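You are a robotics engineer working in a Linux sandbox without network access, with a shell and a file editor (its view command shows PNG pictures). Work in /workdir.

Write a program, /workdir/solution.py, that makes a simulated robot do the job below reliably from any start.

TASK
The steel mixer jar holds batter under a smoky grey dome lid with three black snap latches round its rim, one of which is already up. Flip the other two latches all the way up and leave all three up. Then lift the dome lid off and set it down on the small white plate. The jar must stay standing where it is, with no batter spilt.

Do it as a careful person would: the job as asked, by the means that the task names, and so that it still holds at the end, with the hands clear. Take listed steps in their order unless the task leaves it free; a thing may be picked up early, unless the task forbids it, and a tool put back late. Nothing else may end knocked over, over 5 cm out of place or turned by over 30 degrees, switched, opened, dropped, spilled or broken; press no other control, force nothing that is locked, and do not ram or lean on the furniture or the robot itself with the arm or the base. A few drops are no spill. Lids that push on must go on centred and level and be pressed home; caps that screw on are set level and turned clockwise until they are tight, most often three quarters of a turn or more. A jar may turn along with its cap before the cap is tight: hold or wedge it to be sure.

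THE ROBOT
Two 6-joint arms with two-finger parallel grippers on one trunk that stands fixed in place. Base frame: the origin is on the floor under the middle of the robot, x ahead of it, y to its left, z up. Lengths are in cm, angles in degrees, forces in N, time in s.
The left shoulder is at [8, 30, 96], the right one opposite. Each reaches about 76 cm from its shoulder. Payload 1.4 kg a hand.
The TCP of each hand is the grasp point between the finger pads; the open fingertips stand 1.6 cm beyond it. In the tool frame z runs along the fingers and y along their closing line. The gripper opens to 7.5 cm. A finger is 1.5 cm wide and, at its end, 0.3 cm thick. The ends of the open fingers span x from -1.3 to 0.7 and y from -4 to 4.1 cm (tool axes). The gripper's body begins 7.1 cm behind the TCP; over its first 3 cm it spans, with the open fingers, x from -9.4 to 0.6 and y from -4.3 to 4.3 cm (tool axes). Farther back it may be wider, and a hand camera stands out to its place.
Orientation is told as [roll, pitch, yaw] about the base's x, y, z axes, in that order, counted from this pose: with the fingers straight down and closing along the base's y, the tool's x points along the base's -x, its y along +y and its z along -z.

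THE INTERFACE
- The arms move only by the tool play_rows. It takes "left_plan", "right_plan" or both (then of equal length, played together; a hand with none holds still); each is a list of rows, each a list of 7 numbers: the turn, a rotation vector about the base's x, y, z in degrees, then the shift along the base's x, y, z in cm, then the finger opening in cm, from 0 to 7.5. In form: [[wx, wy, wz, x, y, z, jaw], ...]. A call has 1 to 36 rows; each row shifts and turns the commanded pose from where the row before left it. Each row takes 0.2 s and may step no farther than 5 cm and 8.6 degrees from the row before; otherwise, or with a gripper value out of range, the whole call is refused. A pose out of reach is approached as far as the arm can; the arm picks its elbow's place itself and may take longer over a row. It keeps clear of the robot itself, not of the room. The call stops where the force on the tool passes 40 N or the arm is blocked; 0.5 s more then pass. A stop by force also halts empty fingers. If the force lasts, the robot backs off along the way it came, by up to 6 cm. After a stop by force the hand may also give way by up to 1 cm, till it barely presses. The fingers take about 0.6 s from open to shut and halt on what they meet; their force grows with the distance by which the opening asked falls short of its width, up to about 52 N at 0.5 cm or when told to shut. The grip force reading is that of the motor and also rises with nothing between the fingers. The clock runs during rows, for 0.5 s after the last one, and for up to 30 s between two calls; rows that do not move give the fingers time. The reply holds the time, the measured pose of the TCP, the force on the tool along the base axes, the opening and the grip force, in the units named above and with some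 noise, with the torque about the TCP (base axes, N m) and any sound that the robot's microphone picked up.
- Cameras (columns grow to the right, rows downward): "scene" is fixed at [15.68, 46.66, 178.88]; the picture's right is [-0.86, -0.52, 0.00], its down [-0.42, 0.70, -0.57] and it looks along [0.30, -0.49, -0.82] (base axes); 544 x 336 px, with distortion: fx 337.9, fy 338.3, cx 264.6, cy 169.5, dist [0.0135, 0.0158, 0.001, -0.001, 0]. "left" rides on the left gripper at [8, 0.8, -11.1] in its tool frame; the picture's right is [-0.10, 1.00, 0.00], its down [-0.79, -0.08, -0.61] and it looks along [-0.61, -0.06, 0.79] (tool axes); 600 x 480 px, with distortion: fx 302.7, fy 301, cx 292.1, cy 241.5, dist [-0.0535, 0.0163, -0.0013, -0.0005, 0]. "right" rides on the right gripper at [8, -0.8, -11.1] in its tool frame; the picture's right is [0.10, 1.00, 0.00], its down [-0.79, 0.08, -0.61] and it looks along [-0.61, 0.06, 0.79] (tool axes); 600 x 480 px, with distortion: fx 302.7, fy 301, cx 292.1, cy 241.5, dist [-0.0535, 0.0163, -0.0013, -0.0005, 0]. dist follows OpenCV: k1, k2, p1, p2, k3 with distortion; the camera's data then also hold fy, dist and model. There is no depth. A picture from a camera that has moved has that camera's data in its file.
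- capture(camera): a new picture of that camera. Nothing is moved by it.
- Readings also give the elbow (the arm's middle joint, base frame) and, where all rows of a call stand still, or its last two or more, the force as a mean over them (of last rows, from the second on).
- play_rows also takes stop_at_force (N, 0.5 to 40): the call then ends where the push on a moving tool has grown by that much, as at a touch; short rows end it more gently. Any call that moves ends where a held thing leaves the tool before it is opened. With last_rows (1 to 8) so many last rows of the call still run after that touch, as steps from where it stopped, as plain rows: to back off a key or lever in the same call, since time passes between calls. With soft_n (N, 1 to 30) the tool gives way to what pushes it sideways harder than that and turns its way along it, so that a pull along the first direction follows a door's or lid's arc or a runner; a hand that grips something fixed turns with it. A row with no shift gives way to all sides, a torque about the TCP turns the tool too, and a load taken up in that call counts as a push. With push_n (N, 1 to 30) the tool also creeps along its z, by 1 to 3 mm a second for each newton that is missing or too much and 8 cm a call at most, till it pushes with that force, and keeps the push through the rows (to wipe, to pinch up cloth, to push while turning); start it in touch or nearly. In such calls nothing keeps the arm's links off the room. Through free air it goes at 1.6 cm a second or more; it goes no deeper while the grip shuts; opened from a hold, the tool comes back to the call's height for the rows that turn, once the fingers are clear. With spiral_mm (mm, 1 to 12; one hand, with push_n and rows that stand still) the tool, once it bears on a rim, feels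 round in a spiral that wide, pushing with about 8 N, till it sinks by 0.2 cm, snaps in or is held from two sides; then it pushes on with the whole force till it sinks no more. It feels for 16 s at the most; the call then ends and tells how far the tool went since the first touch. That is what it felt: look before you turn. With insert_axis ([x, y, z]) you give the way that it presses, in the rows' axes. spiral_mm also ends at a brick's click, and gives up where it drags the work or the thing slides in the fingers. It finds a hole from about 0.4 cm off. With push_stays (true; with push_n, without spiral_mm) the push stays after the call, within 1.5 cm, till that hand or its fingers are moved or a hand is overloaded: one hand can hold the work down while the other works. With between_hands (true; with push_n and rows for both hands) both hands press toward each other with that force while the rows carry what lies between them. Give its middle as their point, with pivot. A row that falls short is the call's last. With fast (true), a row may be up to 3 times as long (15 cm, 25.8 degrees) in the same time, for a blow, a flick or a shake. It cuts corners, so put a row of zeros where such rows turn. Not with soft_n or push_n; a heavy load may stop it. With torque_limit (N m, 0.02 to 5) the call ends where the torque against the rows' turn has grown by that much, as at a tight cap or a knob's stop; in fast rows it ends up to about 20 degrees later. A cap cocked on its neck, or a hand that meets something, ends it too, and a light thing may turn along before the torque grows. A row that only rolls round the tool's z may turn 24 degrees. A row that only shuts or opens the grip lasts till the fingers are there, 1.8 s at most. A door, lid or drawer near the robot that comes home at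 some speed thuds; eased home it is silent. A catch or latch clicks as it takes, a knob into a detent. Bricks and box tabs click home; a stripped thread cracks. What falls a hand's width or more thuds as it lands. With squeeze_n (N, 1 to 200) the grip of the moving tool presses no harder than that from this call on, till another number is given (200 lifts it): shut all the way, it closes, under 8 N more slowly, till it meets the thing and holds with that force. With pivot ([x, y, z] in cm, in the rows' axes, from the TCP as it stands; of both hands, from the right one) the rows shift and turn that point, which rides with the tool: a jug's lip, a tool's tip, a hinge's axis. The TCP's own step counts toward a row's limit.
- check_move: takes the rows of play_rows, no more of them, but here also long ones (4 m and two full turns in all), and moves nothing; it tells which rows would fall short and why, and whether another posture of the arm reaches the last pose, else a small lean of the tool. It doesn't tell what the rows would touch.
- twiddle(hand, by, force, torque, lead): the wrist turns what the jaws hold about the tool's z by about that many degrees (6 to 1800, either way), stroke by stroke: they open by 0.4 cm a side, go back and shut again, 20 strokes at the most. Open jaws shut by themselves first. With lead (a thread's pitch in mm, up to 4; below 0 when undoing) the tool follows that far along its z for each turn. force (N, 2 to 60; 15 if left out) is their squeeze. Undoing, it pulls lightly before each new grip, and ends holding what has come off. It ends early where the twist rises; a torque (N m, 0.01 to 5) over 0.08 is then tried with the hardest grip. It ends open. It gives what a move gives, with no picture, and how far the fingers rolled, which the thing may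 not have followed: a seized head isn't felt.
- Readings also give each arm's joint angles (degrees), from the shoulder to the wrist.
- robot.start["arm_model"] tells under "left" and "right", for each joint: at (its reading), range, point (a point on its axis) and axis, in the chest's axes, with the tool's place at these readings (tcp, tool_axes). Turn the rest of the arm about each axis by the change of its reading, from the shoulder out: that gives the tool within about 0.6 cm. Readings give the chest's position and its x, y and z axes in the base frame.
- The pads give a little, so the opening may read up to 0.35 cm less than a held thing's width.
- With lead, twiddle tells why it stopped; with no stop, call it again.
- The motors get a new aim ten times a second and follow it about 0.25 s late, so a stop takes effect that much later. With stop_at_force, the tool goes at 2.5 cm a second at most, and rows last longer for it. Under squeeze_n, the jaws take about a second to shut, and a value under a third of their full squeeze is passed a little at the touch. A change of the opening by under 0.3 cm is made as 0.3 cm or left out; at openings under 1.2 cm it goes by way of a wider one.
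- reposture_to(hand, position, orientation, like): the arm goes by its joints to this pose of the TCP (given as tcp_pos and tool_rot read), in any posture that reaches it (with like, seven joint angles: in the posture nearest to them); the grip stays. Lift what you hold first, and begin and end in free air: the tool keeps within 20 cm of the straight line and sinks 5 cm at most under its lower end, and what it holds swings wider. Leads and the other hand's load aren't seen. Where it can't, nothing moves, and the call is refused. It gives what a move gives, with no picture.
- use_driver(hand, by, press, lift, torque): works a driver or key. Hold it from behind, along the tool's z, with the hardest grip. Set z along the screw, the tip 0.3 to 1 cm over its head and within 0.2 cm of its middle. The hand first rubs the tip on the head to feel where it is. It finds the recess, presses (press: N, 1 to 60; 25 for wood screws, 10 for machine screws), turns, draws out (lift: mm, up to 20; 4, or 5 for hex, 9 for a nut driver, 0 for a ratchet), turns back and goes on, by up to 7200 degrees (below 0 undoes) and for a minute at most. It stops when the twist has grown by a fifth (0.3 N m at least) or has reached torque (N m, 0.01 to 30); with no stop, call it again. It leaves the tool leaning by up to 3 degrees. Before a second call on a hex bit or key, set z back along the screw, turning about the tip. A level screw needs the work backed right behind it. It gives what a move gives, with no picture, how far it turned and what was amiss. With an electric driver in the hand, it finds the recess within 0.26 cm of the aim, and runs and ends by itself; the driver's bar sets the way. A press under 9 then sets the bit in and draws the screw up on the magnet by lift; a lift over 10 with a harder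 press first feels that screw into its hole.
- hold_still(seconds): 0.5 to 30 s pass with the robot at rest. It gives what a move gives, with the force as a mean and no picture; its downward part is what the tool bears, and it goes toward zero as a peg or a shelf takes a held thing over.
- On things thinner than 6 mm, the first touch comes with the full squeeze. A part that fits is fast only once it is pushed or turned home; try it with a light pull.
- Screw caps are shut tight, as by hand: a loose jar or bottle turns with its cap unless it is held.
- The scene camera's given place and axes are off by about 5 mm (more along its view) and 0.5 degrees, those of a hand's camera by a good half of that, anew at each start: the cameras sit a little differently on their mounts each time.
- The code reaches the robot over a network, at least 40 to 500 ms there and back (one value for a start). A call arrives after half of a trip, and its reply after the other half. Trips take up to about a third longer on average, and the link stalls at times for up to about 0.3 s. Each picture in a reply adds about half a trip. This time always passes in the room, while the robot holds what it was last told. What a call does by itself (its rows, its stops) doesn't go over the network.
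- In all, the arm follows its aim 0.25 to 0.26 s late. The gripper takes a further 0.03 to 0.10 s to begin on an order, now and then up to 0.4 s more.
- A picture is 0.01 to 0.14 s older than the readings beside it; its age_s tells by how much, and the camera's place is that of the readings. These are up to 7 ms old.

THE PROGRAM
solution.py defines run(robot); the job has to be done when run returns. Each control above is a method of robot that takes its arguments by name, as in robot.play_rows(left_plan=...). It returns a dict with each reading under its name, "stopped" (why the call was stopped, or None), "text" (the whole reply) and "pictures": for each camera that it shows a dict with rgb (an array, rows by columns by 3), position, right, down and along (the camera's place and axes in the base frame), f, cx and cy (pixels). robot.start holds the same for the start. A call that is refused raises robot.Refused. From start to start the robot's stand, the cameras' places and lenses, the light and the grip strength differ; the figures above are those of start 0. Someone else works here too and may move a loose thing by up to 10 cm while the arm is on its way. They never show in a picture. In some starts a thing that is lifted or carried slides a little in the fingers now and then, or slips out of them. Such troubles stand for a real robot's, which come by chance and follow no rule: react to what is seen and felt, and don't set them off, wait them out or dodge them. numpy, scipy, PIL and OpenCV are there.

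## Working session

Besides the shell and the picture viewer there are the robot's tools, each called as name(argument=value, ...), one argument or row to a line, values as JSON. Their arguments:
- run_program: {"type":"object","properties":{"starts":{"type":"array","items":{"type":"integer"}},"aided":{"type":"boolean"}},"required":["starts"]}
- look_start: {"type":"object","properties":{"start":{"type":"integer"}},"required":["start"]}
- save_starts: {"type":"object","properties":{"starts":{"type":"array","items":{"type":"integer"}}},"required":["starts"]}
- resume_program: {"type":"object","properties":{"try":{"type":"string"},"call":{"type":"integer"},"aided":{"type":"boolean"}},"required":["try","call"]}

Start 0 reads:
time: 0.0
left_tcp_pos: [30.7, 30.09, 88.44]
left_tool_rot: [-0.4, -0.3, 0.2]
left_ft_force: [0.3, 0.3, -0.2]
left_wrist_torque: [-0.02, -0.01, -0.01]
left_grip_width: 7.51
left_finger_force: 0.0
left_joint angles: [-0.4, 8.0, 0.0, 118.3, 53.4, 89.6, -0.3]
left_elbow: [11.69, 30.0, 122.11]
right_tcp_pos: [30.64, -30.02, 88.43]
right_tool_rot: [0.4, -0.2, -0.1]
right_ft_force: [-0.8, -0.4, 0.7]
right_wrist_torque: [-0.02, 0.0, 0.03]
right_grip_width: 7.51
right_finger_force: 0.1
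right_joint angles: [-0.2, 7.9, 0.0, 118.4, 53.5, 89.6, -0.2]
right_elbow: [11.6, -29.99, 122.1]
chest position: [0.01, -0.0, 96.0]
chest axes: [[1.0, 0.0, 0.0], [0.0, 1.0, 0.0], [0.0, 0.0, 1.0]]
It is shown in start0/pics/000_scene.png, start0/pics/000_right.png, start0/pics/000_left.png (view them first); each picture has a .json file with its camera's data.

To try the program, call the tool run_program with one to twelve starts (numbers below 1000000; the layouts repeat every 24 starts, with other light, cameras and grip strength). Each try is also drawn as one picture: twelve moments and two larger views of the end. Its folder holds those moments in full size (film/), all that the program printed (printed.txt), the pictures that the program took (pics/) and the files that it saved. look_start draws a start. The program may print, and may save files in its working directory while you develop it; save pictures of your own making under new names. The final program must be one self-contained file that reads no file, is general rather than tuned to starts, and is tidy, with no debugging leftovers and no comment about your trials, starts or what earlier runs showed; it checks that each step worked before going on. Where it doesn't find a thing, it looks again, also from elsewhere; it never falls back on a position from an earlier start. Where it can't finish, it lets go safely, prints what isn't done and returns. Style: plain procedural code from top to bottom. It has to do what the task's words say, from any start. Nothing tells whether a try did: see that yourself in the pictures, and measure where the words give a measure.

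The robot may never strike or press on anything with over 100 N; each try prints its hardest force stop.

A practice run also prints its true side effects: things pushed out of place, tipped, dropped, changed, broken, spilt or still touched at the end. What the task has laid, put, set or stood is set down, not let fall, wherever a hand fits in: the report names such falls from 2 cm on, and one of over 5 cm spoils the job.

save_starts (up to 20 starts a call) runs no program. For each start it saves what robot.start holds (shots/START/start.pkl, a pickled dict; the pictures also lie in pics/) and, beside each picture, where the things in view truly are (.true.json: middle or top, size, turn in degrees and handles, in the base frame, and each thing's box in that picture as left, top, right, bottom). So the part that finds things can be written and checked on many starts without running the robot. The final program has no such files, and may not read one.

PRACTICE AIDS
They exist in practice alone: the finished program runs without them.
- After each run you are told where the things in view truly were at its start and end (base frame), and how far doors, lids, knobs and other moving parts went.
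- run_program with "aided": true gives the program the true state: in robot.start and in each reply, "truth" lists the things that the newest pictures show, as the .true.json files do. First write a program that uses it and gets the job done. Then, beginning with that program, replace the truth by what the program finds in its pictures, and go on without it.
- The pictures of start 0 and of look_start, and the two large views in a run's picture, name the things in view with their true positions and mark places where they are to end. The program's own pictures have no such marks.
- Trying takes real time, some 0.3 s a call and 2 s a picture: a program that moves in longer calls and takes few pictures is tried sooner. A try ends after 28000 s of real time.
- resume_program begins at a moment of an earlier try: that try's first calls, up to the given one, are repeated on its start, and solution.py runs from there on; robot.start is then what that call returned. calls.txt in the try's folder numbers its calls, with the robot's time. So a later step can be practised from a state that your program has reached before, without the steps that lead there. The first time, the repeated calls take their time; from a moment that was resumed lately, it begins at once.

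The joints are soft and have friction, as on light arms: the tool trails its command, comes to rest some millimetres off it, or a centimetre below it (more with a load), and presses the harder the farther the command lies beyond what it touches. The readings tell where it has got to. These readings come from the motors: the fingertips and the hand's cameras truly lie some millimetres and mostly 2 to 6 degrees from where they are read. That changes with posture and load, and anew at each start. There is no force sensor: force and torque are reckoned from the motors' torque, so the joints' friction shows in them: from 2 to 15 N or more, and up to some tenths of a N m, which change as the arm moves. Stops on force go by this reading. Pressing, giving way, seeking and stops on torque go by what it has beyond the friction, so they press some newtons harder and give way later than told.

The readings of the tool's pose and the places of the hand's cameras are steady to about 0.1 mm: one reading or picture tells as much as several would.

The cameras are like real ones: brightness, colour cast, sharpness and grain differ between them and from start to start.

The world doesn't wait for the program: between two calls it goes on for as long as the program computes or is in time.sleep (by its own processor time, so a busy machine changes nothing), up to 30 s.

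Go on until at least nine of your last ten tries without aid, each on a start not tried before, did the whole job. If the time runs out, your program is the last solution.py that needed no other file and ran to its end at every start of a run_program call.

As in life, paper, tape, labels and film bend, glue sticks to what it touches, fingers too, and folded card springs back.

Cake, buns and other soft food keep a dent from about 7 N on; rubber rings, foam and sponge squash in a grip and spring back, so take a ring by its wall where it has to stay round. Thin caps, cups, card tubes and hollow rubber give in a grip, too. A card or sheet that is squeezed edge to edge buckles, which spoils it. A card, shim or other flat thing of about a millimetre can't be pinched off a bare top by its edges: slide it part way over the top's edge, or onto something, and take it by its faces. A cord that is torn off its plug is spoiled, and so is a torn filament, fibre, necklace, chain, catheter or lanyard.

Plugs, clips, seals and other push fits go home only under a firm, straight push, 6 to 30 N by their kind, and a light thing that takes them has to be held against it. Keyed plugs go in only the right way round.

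```bash
cd /workdir; ls -laR . | head -50; cat start0/pics/*.json; nproc; free -g; python3 -V; python3 -c "import cv2, scipy, numpy; print(cv2.__version__, scipy.__version__, numpy.__version__)"; pip list 2>/dev/null
```

```text
.:
total 16
drwxr-xr-x  4 agent agent 4096 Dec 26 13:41 .
drwxr-xr-x 22 root  root  4096 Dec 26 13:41 ..
drwxr-xr-x  2 agent agent 4096 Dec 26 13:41 pics
drwxr-xr-x  3 agent agent 4096 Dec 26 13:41 start0

./pics:
total 8
drwxr-xr-x 2 agent agent 4096 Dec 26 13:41 .
drwxr-xr-x 4 agent agent 4096 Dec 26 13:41 ..

./start0:
total 12
drwxr-xr-x 3 agent agent 4096 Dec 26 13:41 .
drwxr-xr-x 4 agent agent 4096 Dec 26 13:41 ..
drwxr-xr-x 2 agent agent 4096 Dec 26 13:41 pics

./start0/pics:
total 908
drwxr-xr-x 2 agent agent   4096 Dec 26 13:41 .
drwxr-xr-x 3 agent agent   4096 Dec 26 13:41 ..
-rw-r--r-- 1 agent agent    276 Jan  1  1970 000_left.json
-rw-r--r-- 1 agent agent 301519 Jan  1  1970 000_left.png
-rw-r--r-- 1 agent agent    276 Jan  1  1970 000_right.json
-rw-r--r-- 1 agent agent 327723 Jan  1  1970 000_right.png
-rw-r--r-- 1 agent agent    273 Jan  1  1970 000_scene.json
-rw-r--r-- 1 agent agent 272298 Jan  1  1970 000_scene.png
{"position": [22.68, 30.96, 99.56], "right": [0.0942, 0.9955, -0.0075], "down": [0.7839, -0.0695, 0.6169], "along": [0.6136, -0.0639, -0.787], "f": 302.7, "cx": 292.1, "cy": 241.5, "fy": 301.0, "dist": [-0.0535, 0.0163, -0.0013, -0.0005, 0], "model": "radial", "age_s": 0.036}{"position": [22.56, -30.84, 99.54], "right": [-0.0968, 0.9953, 0.0062], "down": [0.7845, 0.0725, 0.6159], "along": [0.6126, 0.0643, -0.7878], "f": 302.7, "cx": 292.1, "cy": 241.5, "fy": 301.0, "dist": [-0.0535, 0.0163, -0.0013, -0.0005, 0], "model": "radial", "age_s": 0.018}{"position": [15.68, 46.66, 178.88], "right": [-0.8558, -0.5173, 0.0],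 "down": [-0.4235, 0.7006, -0.5744], "along": [0.2971, -0.4915, -0.8186], "f": 337.9, "cx": 264.6, "cy": 169.5, "fy": 338.3, "dist": [0.0135, 0.0158, 0.001, -0.001, 0], "model": "radial", "age_s": 0.014}2
               total        used        free      shared  buff/cache   available
Mem:               3           0           3           0           0           3
Swap:              0           0           0
Python 3.13.15
4.12.0 1.16.1 2.3.5
```

View /workdir/start0/pics/000_scene.png

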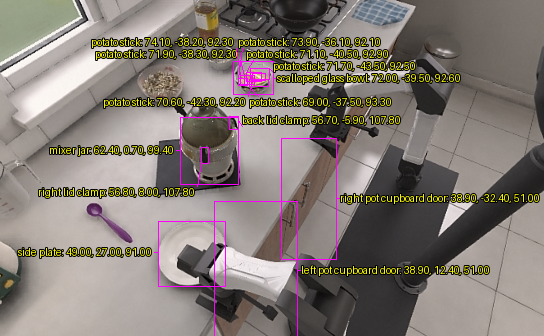

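View /workdir/start0/pics/000_right.png

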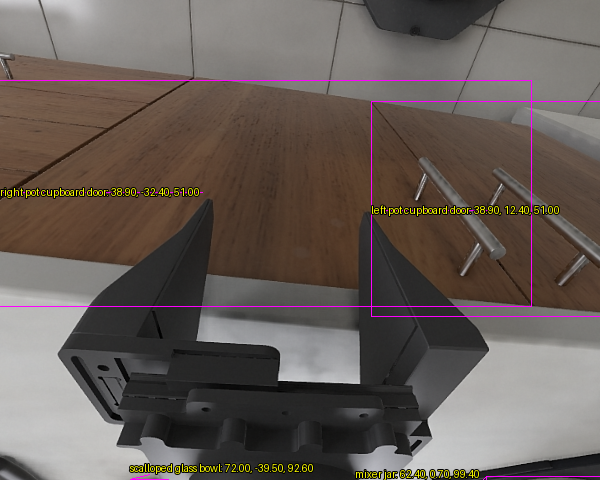

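View /workdir/start0/pics/000_left.png

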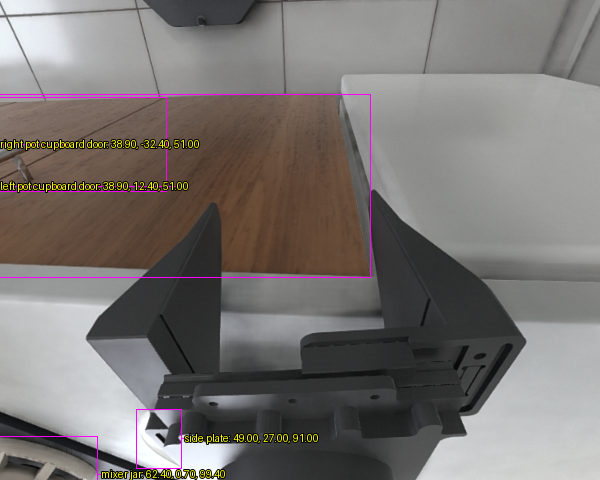

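save_starts(
  starts=[0,1,2,3,4,5,6,7,8,9,10,11,12,13,14,15,16,17,18,19],
)

```text
shots/0: start.pkl, pics/000_scene.true.json, pics/000_right.true.json, pics/000_left.true.json
shots/1: start.pkl, pics/000_scene.true.json, pics/000_right.true.json, pics/000_left.true.json
shots/2: start.pkl, pics/000_scene.true.json, pics/000_right.true.json, pics/000_left.true.json
shots/3: start.pkl, pics/000_scene.true.json, pics/000_right.true.json, pics/000_left.true.json
shots/4: start.pkl, pics/000_scene.true.json, pics/000_right.true.json, pics/000_left.true.json
shots/5: start.pkl, pics/000_scene.true.json, pics/000_right.true.json, pics/000_left.true.json
shots/6: start.pkl, pics/000_scene.true.json, pics/000_right.true.json, pics/000_left.true.json
shots/7: start.pkl, pics/000_scene.true.json, pics/000_right.true.json, pics/000_left.true.json
shots/8: start.pkl, pics/000_scene.true.json, pics/000_right.true.json, pics/000_left.true.json
shots/9: start.pkl, pics/000_scene.true.json, pics/000_right.true.json, pics/000_left.true.json
shots/10: start.pkl, pics/000_scene.true.json, pics/000_right.true.json, pics/000_left.true.json
shots/11: start.pkl, pics/000_scene.true.json, pics/000_right.true.json, pics/000_left.true.json
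shots/12: start.pkl, pics/000_scene.true.json, pics/000_right.true.json, pics/000_left.true.json
shots/13: start.pkl, pics/000_scene.true.json, pics/000_right.true.json, pics/000_left.true.json
shots/14: start.pkl, pics/000_scene.true.json, pics/000_right.true.json, pics/000_left.true.json
shots/15: start.pkl, pics/000_scene.true.json, pics/000_right.true.json, pics/000_left.true.json
shots/16: start.pkl, pics/000_scene.true.json, pics/000_right.true.json, pics/000_left.true.json
shots/17: start.pkl, pics/000_scene.true.json, pics/000_right.true.json, pics/000_left.true.json
shots/18: start.pkl, pics/000_scene.true.json, pics/000_right.true.json, pics/000_left.true.json
shots/19: start.pkl, pics/000_scene.true.json, pics/000_right.true.json, pics/000_left.true.json
```

save_starts(
  starts=[20,21,22,23,24,25,26,27,28,29,30,31,32,33,34,35,36,37,38,39],
)

```text
shots/20: start.pkl, pics/000_scene.true.json, pics/000_right.true.json, pics/000_left.true.json
shots/21: start.pkl, pics/000_scene.true.json, pics/000_right.true.json, pics/000_left.true.json
shots/22: start.pkl, pics/000_scene.true.json, pics/000_right.true.json, pics/000_left.true.json
shots/23: start.pkl, pics/000_scene.true.json, pics/000_right.true.json, pics/000_left.true.json
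shots/24: start.pkl, pics/000_scene.true.json, pics/000_right.true.json, pics/000_left.true.json
shots/25: start.pkl, pics/000_scene.true.json, pics/000_right.true.json, pics/000_left.true.json
shots/26: start.pkl, pics/000_scene.true.json, pics/000_right.true.json, pics/000_left.true.json
shots/27: start.pkl, pics/000_scene.true.json, pics/000_right.true.json, pics/000_left.true.json
shots/28: start.pkl, pics/000_scene.true.json, pics/000_right.true.json, pics/000_left.true.json
shots/29: start.pkl, pics/000_scene.true.json, pics/000_right.true.json, pics/000_left.true.json
shots/30: start.pkl, pics/000_scene.true.json, pics/000_right.true.json, pics/000_left.true.json
shots/31: start.pkl, pics/000_scene.true.json, pics/000_right.true.json, pics/000_left.true.json
shots/32: start.pkl, pics/000_scene.true.json, pics/000_right.true.json, pics/000_left.true.json
shots/33: start.pkl, pics/000_scene.true.json, pics/000_right.true.json, pics/000_left.true.json
shots/34: start.pkl, pics/000_scene.true.json, pics/000_right.true.json, pics/000_left.true.json
shots/35: start.pkl, pics/000_scene.true.json, pics/000_right.true.json, pics/000_left.true.json
shots/36: start.pkl, pics/000_scene.true.json, pics/000_right.true.json, pics/000_left.true.json
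shots/37: start.pkl, pics/000_scene.true.json, pics/000_right.true.json, pics/000_left.true.json
shots/38: start.pkl, pics/000_scene.true.json, pics/000_right.true.json, pics/000_left.true.json
shots/39: start.pkl, pics/000_scene.true.json, pics/000_right.true.json, pics/000_left.true.json
```

```bash
cd /workdir; ls shots/0 shots/0/pics; cat shots/0/pics/000_scene.true.json; echo; python3 -c "
import pickle
d=pickle.load(open('shots/0/start.pkl','rb'))
for k,v in d.items():
    if k=='pictures':
        for c,p in v.items(): print(c,{a:(b if a!='rgb' else b.shape) for a,b in p.items()})
    else: print(k,':',v)
"
python3 -c "
import pickle,numpy as np,cv2
for g in range(4):
  ims=[]
  for s in range(g*6,g*6+6):
    d=pickle.load(open(f'shots/{s}/start.pkl','rb'))
    im=d['pictures']['scene']['rgb'][:,:,::-1].copy()
    im=cv2.resize(im,(816,504),interpolation=cv2.INTER_CUBIC)
    cv2.putText(im,str(s),(5,25),0,1,(0,0,255),2)
    ims.append(im)
  cv2.imwrite(f'pics/m{g}.png',np.vstack([np.hstack(ims[i:i+2]) for i in (0,2,4)]))
"
```

```text
shots/0:
pics
start.pkl

shots/0/pics:
000_left.json
000_left.png
000_left.true.json
000_right.json
000_right.png
000_right.true.json
000_scene.json
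000_scene.png
000_scene.true.json
{"time_s": 0.0, "things": [{"name": "back lid clamp", "centre": [56.7, -5.9, 107.8], "handles": [[56.4, -6.4, 106.0]], "moves": "turns", "axis": [-0.85, 0.53, 0.0], "pivot": [57.1, -5.2, 109.7], "now": -0.0, "shut_open": [0.0, 115.0], "box": [229, 116, 238, 129]}, {"name": "right lid clamp", "centre": [56.8, 8.0, 107.8], "handles": [[56.6, 8.5, 106.0]], "moves": "turns", "axis": [0.86, 0.51, 0.0], "pivot": [57.3, 7.3, 109.7], "now": -0.0, "shut_open": [0.0, 115.0], "box": [201, 147, 208, 163]}, {"name": "mixer jar", "centre": [62.4, 0.7, 99.4], "size": [19.2, 16.0, 17.2], "yaw": -13.0, "tilt": 0, "foot_top_z": [90.8, 108.0], "handles": [[71.3, -1.4, 100.0]], "box": [180, 117, 238, 184]}, {"name": "side plate", "centre": [49.0, 27.0, 91.0], "size": [18.0, 17.7, 2.0], "yaw": -90.0, "tilt": 0, "foot_top_z": [90.0, 92.0], "box": [158, 221, 225, 286]}, {"name": "right pot cupboard door", "centre": [38.9, -32.4, 51.0], "handles": [[34.2, -14.6, 74.7]], "moves": "turns", "axis": [0.0, 0.0, 1.0], "pivot": [38.0, -54.8, 50.9], "now": 0.0, "shut_open": [0.0, 108.0], "box": [281, 138, 336, 259]}, {"name": "potato stick", "centre": [69.0, -37.5, 93.3], "size": [9.5, 1.1, 1.1], "yaw": 58.0, "tilt": 171, "foot_top_z": [92.6, 93.9], "box": [249, 79, 268, 86]}, {"name": "potato stick", "centre": [71.1, -40.5, 92.9], "size": [9.3, 0.9, 0.9], "yaw": -2.0, "tilt": 85, "foot_top_z": [92.0, 93.8], "box": [246, 72, 261, 81]}, {"name": "potato stick", "centre": [70.6, -42.3, 92.2], "size": [8.2, 1.1, 1.1], "yaw": -17.0, "tilt": 28, "foot_top_z": [91.0, 93.4], "box": [252, 73, 265, 80]}, {"name": "potato stick", "centre": [71.9, -38.3, 92.3], "size": [9.7, 0.9, 1.1], "yaw": -23.0, "tilt": 0, "foot_top_z": [91.7, 92.8], "box": [244, 75, 254, 84]}, {"name": "left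 pot cupboard door", "centre": [38.9, 12.4, 51.0], "handles": [[34.2, -5.4, 74.7]], "moves": "turns", "axis": [0.0, 0.0, -1.0], "pivot": [38.0, 34.9, 50.9], "now": 0.0, "shut_open": [0.0, 108.0], "box": [214, 201, 297, 341]}, {"name": "scalloped glass bowl", "centre": [72.0, -39.5, 92.6], "size": [14.4, 14.0, 5.3], "yaw": -90.0, "tilt": 0, "foot_top_z": [90.0, 95.3], "box": [233, 61, 273, 94]}, {"name": "potato stick", "centre": [71.7, -43.5, 92.5], "size": [8.8, 1.2, 0.9], "yaw": -5.0, "tilt": 169, "foot_top_z": [91.6, 93.5], "box": [250, 68, 269, 79]}, {"name": "potato stick", "centre": [73.9, -36.1, 92.1], "size": [7.4, 1.2, 0.9], "yaw": -26.0, "tilt": 102, "foot_top_z": [91.3, 92.9], "box": [238, 78, 247, 85]}, {"name": "potato stick", "centre": [74.1, -38.2, 92.3], "size": [7.5, 1.2, 0.9], "yaw": -21.0, "tilt": 70, "foot_top_z": [91.2, 93.3], "box": [240, 75, 251, 84]}]}
stopped : None
text : time: 0.0
left_tcp_pos: [30.7, 30.09, 88.44]
left_tool_rot: [-0.4, -0.3, 0.2]
left_ft_force: [0.3, 0.3, -0.2]
left_wrist_torque: [-0.02, -0.01, -0.01]
left_grip_width: 7.51
left_finger_force: 0.0
left_joint angles: [-0.4, 8.0, 0.0, 118.3, 53.4, 89.6, -0.3]
left_elbow: [11.69, 30.0, 122.11]
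right_tcp_pos: [30.64, -30.02, 88.43]
right_tool_rot: [0.4, -0.2, -0.1]
right_ft_force: [-0.8, -0.4, 0.7]
right_wrist_torque: [-0.02, 0.0, 0.03]
right_grip_width: 7.51
right_finger_force: 0.1
right_joint angles: [-0.2, 7.9, 0.0, 118.4, 53.5, 89.6, -0.2]
right_elbow: [11.6, -29.99, 122.1]
chest position: [0.01, -0.0, 96.0]
chest axes: [[1.0, 0.0, 0.0], [0.0, 1.0, 0.0], [0.0, 0.0, 1.0]]
time : 0.0
left_tcp_pos : [30.7, 30.09, 88.44]
left_tool_rot : [-0.4, -0.3, 0.2]
left_ft_force : [0.3, 0.3, -0.2]
left_wrist_torque : [-0.02, -0.01, -0.01]
left_grip_width : 7.51
left_finger_force : 0.0
left_joint angles : [-0.4, 8.0, 0.0, 118.3, 53.4, 89.6, -0.3]
left_elbow : [11.69, 30.0, 122.11]
right_tcp_pos : [30.64, -30.02, 88.43]
right_tool_rot : [0.4, -0.2, -0.1]
right_ft_force : [-0.8, -0.4, 0.7]
right_wrist_torque : [-0.02, 0.0, 0.03]
right_grip_width : 7.51
right_finger_force : 0.1
right_joint angles : [-0.2, 7.9, 0.0, 118.4, 53.5, 89.6, -0.2]
right_elbow : [11.6, -29.99, 122.1]
chest position : [0.01, -0.0, 96.0]
chest axes : [[1.0, 0.0, 0.0], [0.0, 1.0, 0.0], [0.0, 0.0, 1.0]]
scene {'position': array([ 15.68,  46.66, 178.88]), 'right': array([-0.8558, -0.5173,  0.    ]), 'down': array([-0.4235,  0.7006, -0.5744]), 'along': array([ 0.2971, -0.4915, -0.8186]), 'f': 337.9, 'cx': 264.6, 'cy': 169.5, 'fy': 338.3, 'dist': array([ 0.0135,  0.0158,  0.001 , -0.001 ,  0.    ]), 'model': 'radial', 'age_s': 0.014, 'rgb': (336, 544, 3)}
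right {'position': array([ 22.56, -30.84,  99.54]), 'right': array([-0.0968,  0.9953,  0.0062]), 'down': array([0.7845, 0.0725, 0.6159]), 'along': array([ 0.6126,  0.0643, -0.7878]), 'f': 302.7, 'cx': 292.1, 'cy': 241.5, 'fy': 301.0, 'dist': array([-0.0535,  0.0163, -0.0013, -0.0005,  0.    ]), 'model': 'radial', 'age_s': 0.018, 'rgb': (480, 600, 3)}
left {'position': array([22.68, 30.96, 99.56]), 'right': array([ 0.0942,  0.9955, -0.0075]), 'down': array([ 0.7839, -0.0695,  0.6169]), 'along': array([ 0.6136, -0.0639, -0.787 ]), 'f': 302.7, 'cx': 292.1, 'cy': 241.5, 'fy': 301.0, 'dist': array([-0.0535,  0.0163, -0.0013, -0.0005,  0.    ]), 'model': 'radial', 'age_s': 0.036, 'rgb': (480, 600, 3)}
arm_model : {'left': {'at': [-0.45, 7.96, 0.0, 118.33, 53.39, 89.58, -0.27], 'range': [[-148.0, 173.0], [-88.0, 118.0], [0.0, 0.0], [2.0, 175.0], [-88.0, 88.0], [2.0, 178.0], [-118.0, 118.0]], 'point': [[6.0, 30.0, -4.09], [8.0, 30.01, 0.0], [8.0, 30.01, 0.0], [11.66, 30.04, 26.15], [34.95, 30.22, 16.48], [38.95, 30.26, 9.1], [35.01, 30.2, 5.55]], 'axis': [[0.0, 0.0, -1.0], [-0.0078, 1.0, 0.0], [0.0, 0.0, 0.0], [-0.0078, 1.0, 0.0], [-0.0078, 1.0, 0.0], [1.0, 0.0078, 0.0055], [-0.0055, 0.0073, 1.0]], 'slides': [False, False, False, False, False, False, False], 'tcp': [30.69, 30.09, -7.57], 'tool_axes': [[-1.0, -0.0031, -0.0055], [-0.003, 1.0, -0.0074], [0.0055, -0.0073, -1.0]]}, 'right': {'at': [-0.24, 7.93, 0.0, 118.36, 53.47, 89.61, -0.18], 'range': [[-148.0, 173.0], [-88.0, 118.0], [0.0, 0.0], [2.0, 175.0], [-88.0, 88.0], [2.0, 178.0], [-118.0, 118.0]], 'point': [[6.0, -30.0, -4.09], [8.0, -30.01, 0.0], [8.0, -30.01, 0.0], [11.64, -30.02, 26.15], [34.94, -30.12, 16.49], [38.92, -30.14, 9.1], [34.99, -30.1, 5.56]], 'axis': [[0.0, 0.0, 1.0], [0.0042, 1.0, 0.0], [0.0, 0.0, 0.0], [0.0042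, 1.0, 0.0], [0.0042, 1.0, 0.0], [-1.0, 0.0042, -0.0043], [0.0043, 0.0068, -1.0]], 'slides': [False, False, False, False, False, False, False], 'tcp': [30.64, -30.0, -7.56], 'tool_axes': [[-1.0, 0.0012, -0.0043], [0.0011, 1.0, 0.0068], [0.0043, 0.0068, -1.0]]}}
```

View /workdir/pics/m0.png

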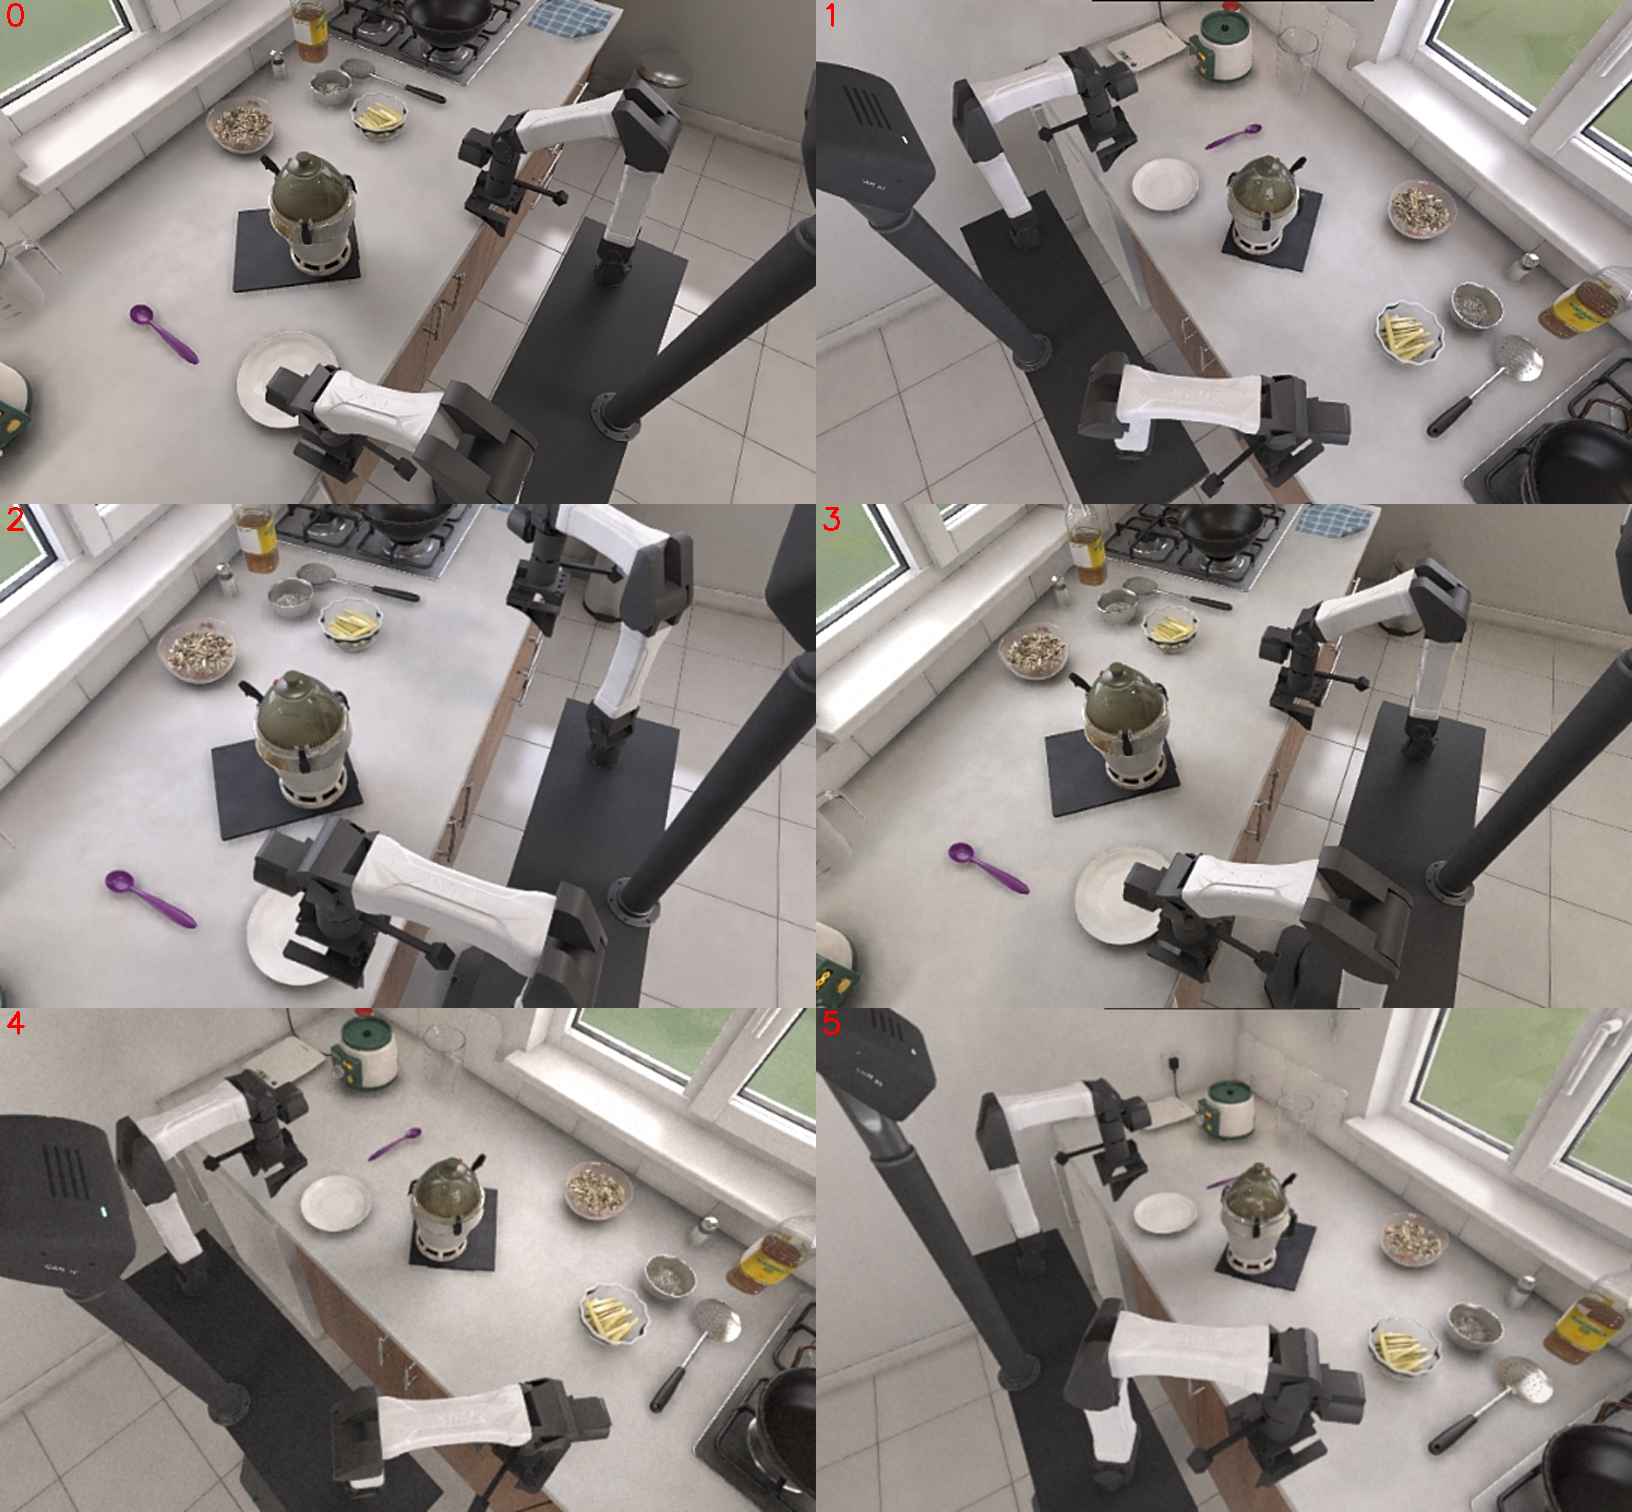

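View /workdir/pics/m1.png

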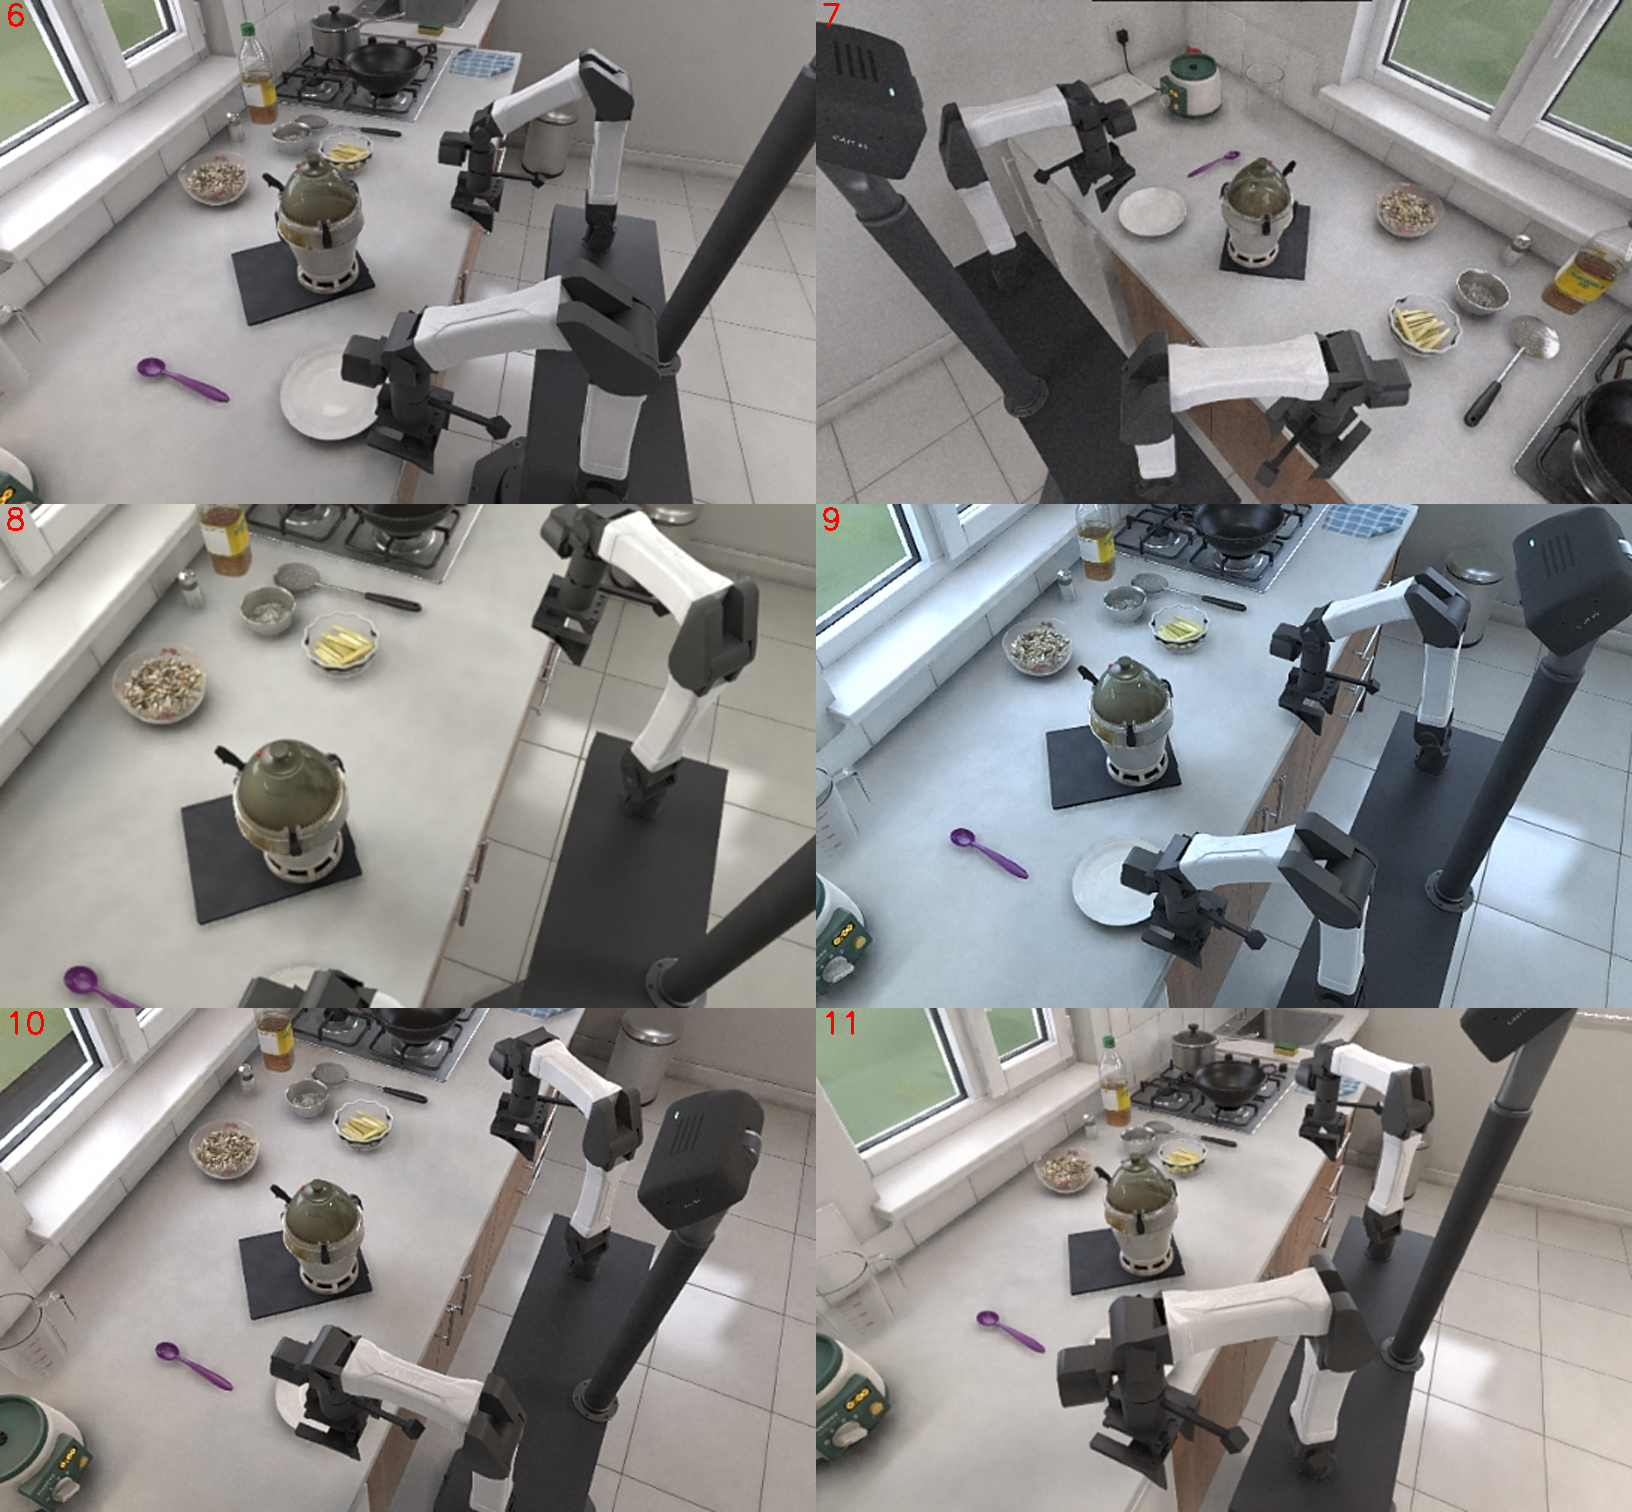

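```bash
cd /workdir; python3 -c "
import json,pickle,numpy as np
for s in range(40):
    t={}
    for c in ['scene','left','right']:
        for x in json.load(open(f'shots/{s}/pics/000_{c}.true.json'))['things']: t[x['name']]=x
    j=t.get('mixer jar');p=t.get('side plate')
    o=f'{s} jar {j[\"centre\"]} {j[\"size\"]} {j[\"yaw\"]} {j[\"foot_top_z\"]} pl '+(f'{p[\"centre\"]} {p[\"size\"][0]}' if p else 'none')
    for n,x in t.items():
        if 'clamp' in n: o+=f' |{n[:5]} {np.degrees(np.arctan2(x[\"pivot\"][1]-j[\"centre\"][1],x[\"pivot\"][0]-j[\"centre\"][0])):.0f} {x[\"now\"]}'
    print(o)
    if s<24: print('     ',sorted(set(n for n in t if 'clamp' not in n and n not in ('mixer jar','side plate') and 'door' not in n and 'drawer' not in n)))
"
```

```text
0 jar [62.4, 0.7, 99.4] [19.2, 16.0, 17.2] -13.0 [90.8, 108.0] pl [49.0, 27.0, 91.0] 18.0 |back  -132 -0.0 |right 128 -0.0
      ['potato stick', 'scalloped glass bowl']
1 jar [57.4, -4.3, 99.4] [19.2, 16.0, 17.2] -13.0 [90.8, 108.0] pl [44.0, 22.0, 91.0] 18.0 |back  -132 -0.0 |right 128 -0.0
      ['dome lid', 'lid stopper', 'potato stick', 'purple spoon']
2 jar [57.4, 0.7, 99.4] [19.2, 16.0, 17.2] -13.0 [90.8, 108.0] pl [44.0, 27.0, 91.0] 18.0 |back  -132 -0.0 |right 128 -0.0
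      ['black board', 'dome lid', 'lid stopper', 'potato stick', 'purple spoon']
3 jar [62.4, 0.7, 99.4] [19.2, 16.0, 17.2] -13.0 [90.8, 108.0] pl [49.0, 27.0, 91.0] 18.0 |back  -132 -0.0 |right 128 -0.0
      ['potato stick', 'scalloped glass bowl']
4 jar [57.4, -4.3, 99.4] [19.2, 16.0, 17.2] -13.0 [90.8, 108.0] pl [44.0, 22.0, 91.0] 18.0 |back  -132 -0.0 |right 128 -0.0
      ['dome lid', 'lid stopper', 'potato stick', 'purple spoon']
5 jar [57.4, 0.7, 99.4] [19.2, 16.0, 17.2] -13.0 [90.8, 108.0] pl [44.0, 27.0, 91.0] 18.0 |back  -132 -0.0 |right 128 -0.0
      ['black board', 'dome lid', 'lid stopper', 'potato stick', 'purple spoon', 'scalloped glass bowl']
6 jar [62.4, 0.7, 99.4] [19.2, 16.0, 17.2] -13.0 [90.8, 108.0] pl [49.0, 27.0, 91.0] 18.0 |right 128 -0.0
      ['potato stick', 'scalloped glass bowl']
7 jar [57.4, -4.3, 99.4] [19.2, 16.0, 17.2] -13.0 [90.8, 108.0] pl [44.0, 22.0, 91.0] 18.0 |back  -132 -0.0 |right 128 -0.0
      ['black board', 'dome lid', 'lid stopper', 'potato stick', 'purple spoon', 'scalloped glass bowl']
8 jar [57.4, 0.7, 99.4] [19.2, 16.0, 17.2] -13.0 [90.8, 108.0] pl [44.0, 27.0, 91.0] 18.0 |back  -132 -0.0 |right 128 -0.0
      ['black board', 'dome lid', 'lid stopper', 'potato stick', 'purple spoon']
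9 jar [62.4, 0.7, 99.4] [19.2, 16.0, 17.2] -13.0 [90.8, 108.0] pl [49.0, 27.0, 91.0] 18.0 |back  -132 -0.0 |right 128 -0.0
      ['potato stick', 'scalloped glass bowl']
10 jar [57.4, -4.3, 99.4] [19.2, 16.0, 17.2] -13.0 [90.8, 108.0] pl [44.0, 22.0, 91.0] 18.0 |back  -132 -0.0 |right 128 -0.0
      ['dome lid', 'lid stopper', 'potato stick', 'purple spoon', 'scalloped glass bowl']
11 jar [57.4, 0.7, 99.4] [19.2, 16.0, 17.2] -13.0 [90.8, 108.0] pl [44.0, 27.0, 91.0] 18.0 |right 128 -0.0
      ['potato stick']
12 jar [57.4, -4.3, 99.4] [19.2, 16.0, 17.2] -13.0 [90.8, 108.0] pl [44.0, 22.0, 91.0] 18.0 |back  -132 -0.0 |right 128 -0.0
      ['dome lid', 'lid stopper', 'purple spoon', 'scalloped glass bowl']
13 jar [57.4, 0.7, 99.4] [19.2, 16.0, 17.2] -13.0 [90.8, 108.0] pl [44.0, 27.0, 91.0] 18.0 |back  -132 -0.0 |right 128 -0.0
      ['black board', 'dome lid', 'lid stopper', 'potato stick', 'purple spoon']
14 jar [57.4, 0.7, 99.4] [19.2, 16.0, 17.2] -13.0 [90.8, 108.0] pl [44.0, 27.0, 91.0] 18.0 |back  -132 -0.0 |right 128 -0.0
      ['black board', 'dome lid', 'lid stopper', 'potato stick', 'purple spoon']
15 jar [57.4, 0.7, 99.4] [19.2, 16.0, 17.2] -13.0 [90.8, 108.0] pl [44.0, 27.0, 91.0] 18.0 |back  -132 -0.0 |right 128 -0.0
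      ['black board', 'dome lid', 'lid stopper', 'potato stick', 'purple spoon', 'scalloped glass bowl']
16 jar [57.4, 0.7, 99.4] [19.2, 16.0, 17.2] -13.0 [90.8, 108.0] pl [44.0, 27.0, 91.0] 18.0 |back  -132 -0.0 |right 128 -0.0
      ['black board', 'dome lid', 'lid stopper', 'potato stick', 'purple spoon']
17 jar [57.4, 0.7, 99.4] [19.2, 16.0, 17.2] -13.0 [90.8, 108.0] pl [44.0, 27.0, 91.0] 18.0 |back  -132 -0.0 |right 128 -0.0
      ['black board', 'dome lid', 'lid stopper', 'potato stick', 'purple spoon', 'scalloped glass bowl']
18 jar [57.4, 0.7, 99.4] [19.2, 16.0, 17.2] -13.0 [90.8, 108.0] pl [44.0, 27.0, 91.0] 18.0 |back  -132 -0.0 |right 128 -0.0
      ['black board', 'dome lid', 'lid stopper', 'potato stick', 'purple spoon']
19 jar [57.4, 0.7, 99.4] [19.2, 16.0, 17.2] -13.0 [90.8, 108.0] pl [44.0, 27.0, 91.0] 18.0 |back  -132 -0.0 |right 128 -0.0
      ['black board', 'dome lid', 'lid stopper', 'purple spoon', 'scalloped glass bowl']
20 jar [57.4, 0.7, 99.4] [19.2, 16.0, 17.2] -13.0 [90.8, 108.0] pl [44.0, 27.0, 91.0] 18.0 |back  -132 -0.0 |right 128 -0.0
      ['black board', 'dome lid', 'lid stopper', 'potato stick', 'purple spoon']
21 jar [57.4, 0.7, 99.4] [19.2, 16.0, 17.2] -13.0 [90.8, 108.0] pl [44.0, 27.0, 91.0] 18.0 |back  -132 -0.0 |right 128 -0.0
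      ['black board', 'dome lid', 'lid stopper', 'potato stick', 'purple spoon']
22 jar [57.4, 0.7, 99.4] [19.2, 16.0, 17.2] -13.0 [90.8, 108.0] pl [44.0, 27.0, 91.0] 18.0 |back  -132 -0.0 |right 128 -0.0 |front 2 114.8
      ['black board', 'dome lid', 'lid stopper', 'potato stick']
23 jar [57.4, 0.7, 99.4] [19.2, 16.0, 17.2] -13.0 [90.8, 108.0] pl [44.0, 27.0, 91.0] 18.0 |back  -132 -0.0 |right 128 -0.0
      ['black board', 'dome lid', 'lid stopper', 'potato stick', 'purple spoon', 'scalloped glass bowl']
24 jar [62.4, 0.7, 99.4] [19.2, 16.0, 17.2] -13.0 [90.8, 108.0] pl [49.0, 27.0, 91.0] 18.0 |back  -132 -0.0 |right 128 -0.0
25 jar [57.4, -4.3, 99.4] [19.2, 16.0, 17.2] -13.0 [90.8, 108.0] pl [44.0, 22.0, 91.0] 18.0 |back  -132 -0.0 |right 128 -0.0
26 jar [57.4, 0.7, 99.4] [19.2, 16.0, 17.2] -13.0 [90.8, 108.0] pl [44.0, 27.0, 91.0] 18.0 |back  -132 -0.0 |right 128 -0.0
27 jar [62.4, 0.7, 99.4] [19.2, 16.0, 17.2] -13.0 [90.8, 108.0] pl [49.0, 27.0, 91.0] 18.0 |back  -132 -0.0 |right 128 -0.0
28 jar [57.4, -4.3, 99.4] [19.2, 16.0, 17.2] -13.0 [90.8, 108.0] pl [44.0, 22.0, 91.0] 18.0 |back  -132 -0.0 |right 128 -0.0
29 jar [57.4, 0.7, 99.4] [19.2, 16.0, 17.2] -13.0 [90.8, 108.0] pl [44.0, 27.0, 91.0] 18.0 |back  -132 -0.0 |right 128 -0.0
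30 jar [62.4, 0.7, 99.4] [19.2, 16.0, 17.2] -13.0 [90.8, 108.0] pl [49.0, 27.0, 91.0] 18.0 |back  -132 -0.0 |right 128 -0.0
31 jar [57.4, -4.3, 99.4] [19.2, 16.0, 17.2] -13.0 [90.8, 108.0] pl [44.0, 22.0, 91.0] 18.0 |back  -132 -0.0 |right 128 -0.0
32 jar [57.4, 0.7, 99.4] [19.2, 16.0, 17.2] -13.0 [90.8, 108.0] pl [44.0, 27.0, 91.0] 18.0 |back  -132 -0.0 |right 128 -0.0
33 jar [62.4, 0.7, 99.4] [19.2, 16.0, 17.2] -13.0 [90.8, 108.0] pl [49.0, 27.0, 91.0] 18.0 |back  -132 -0.0 |right 128 -0.0
34 jar [57.4, -4.3, 99.4] [19.2, 16.0, 17.2] -13.0 [90.8, 108.0] pl [44.0, 22.0, 91.0] 18.0 |back  -132 -0.0 |right 128 -0.0
35 jar [57.4, 0.7, 99.4] [19.2, 16.0, 17.2] -13.0 [90.8, 108.0] pl [44.0, 27.0, 91.0] 18.0 |back  -132 -0.0 |right 128 -0.0
36 jar [57.4, -4.3, 99.4] [19.2, 16.0, 17.2] -13.0 [90.8, 108.0] pl [44.0, 22.0, 91.0] 18.0 |back  -132 -0.0 |right 128 -0.0
37 jar [57.4, 0.7, 99.4] [19.2, 16.0, 17.2] -13.0 [90.8, 108.0] pl [44.0, 27.0, 91.0] 18.0 |back  -132 -0.0 |right 128 -0.0
38 jar [57.4, 0.7, 99.4] [19.2, 16.0, 17.2] -13.0 [90.8, 108.0] pl [44.0, 27.0, 91.0] 18.0 |back  -132 -0.0 |right 128 -0.0
39 jar [57.4, 0.7, 99.4] [19.2, 16.0, 17.2] -13.0 [90.8, 108.0] pl [44.0, 27.0, 91.0] 18.0 |back  -132 -0.0 |right 128 -0.0
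```

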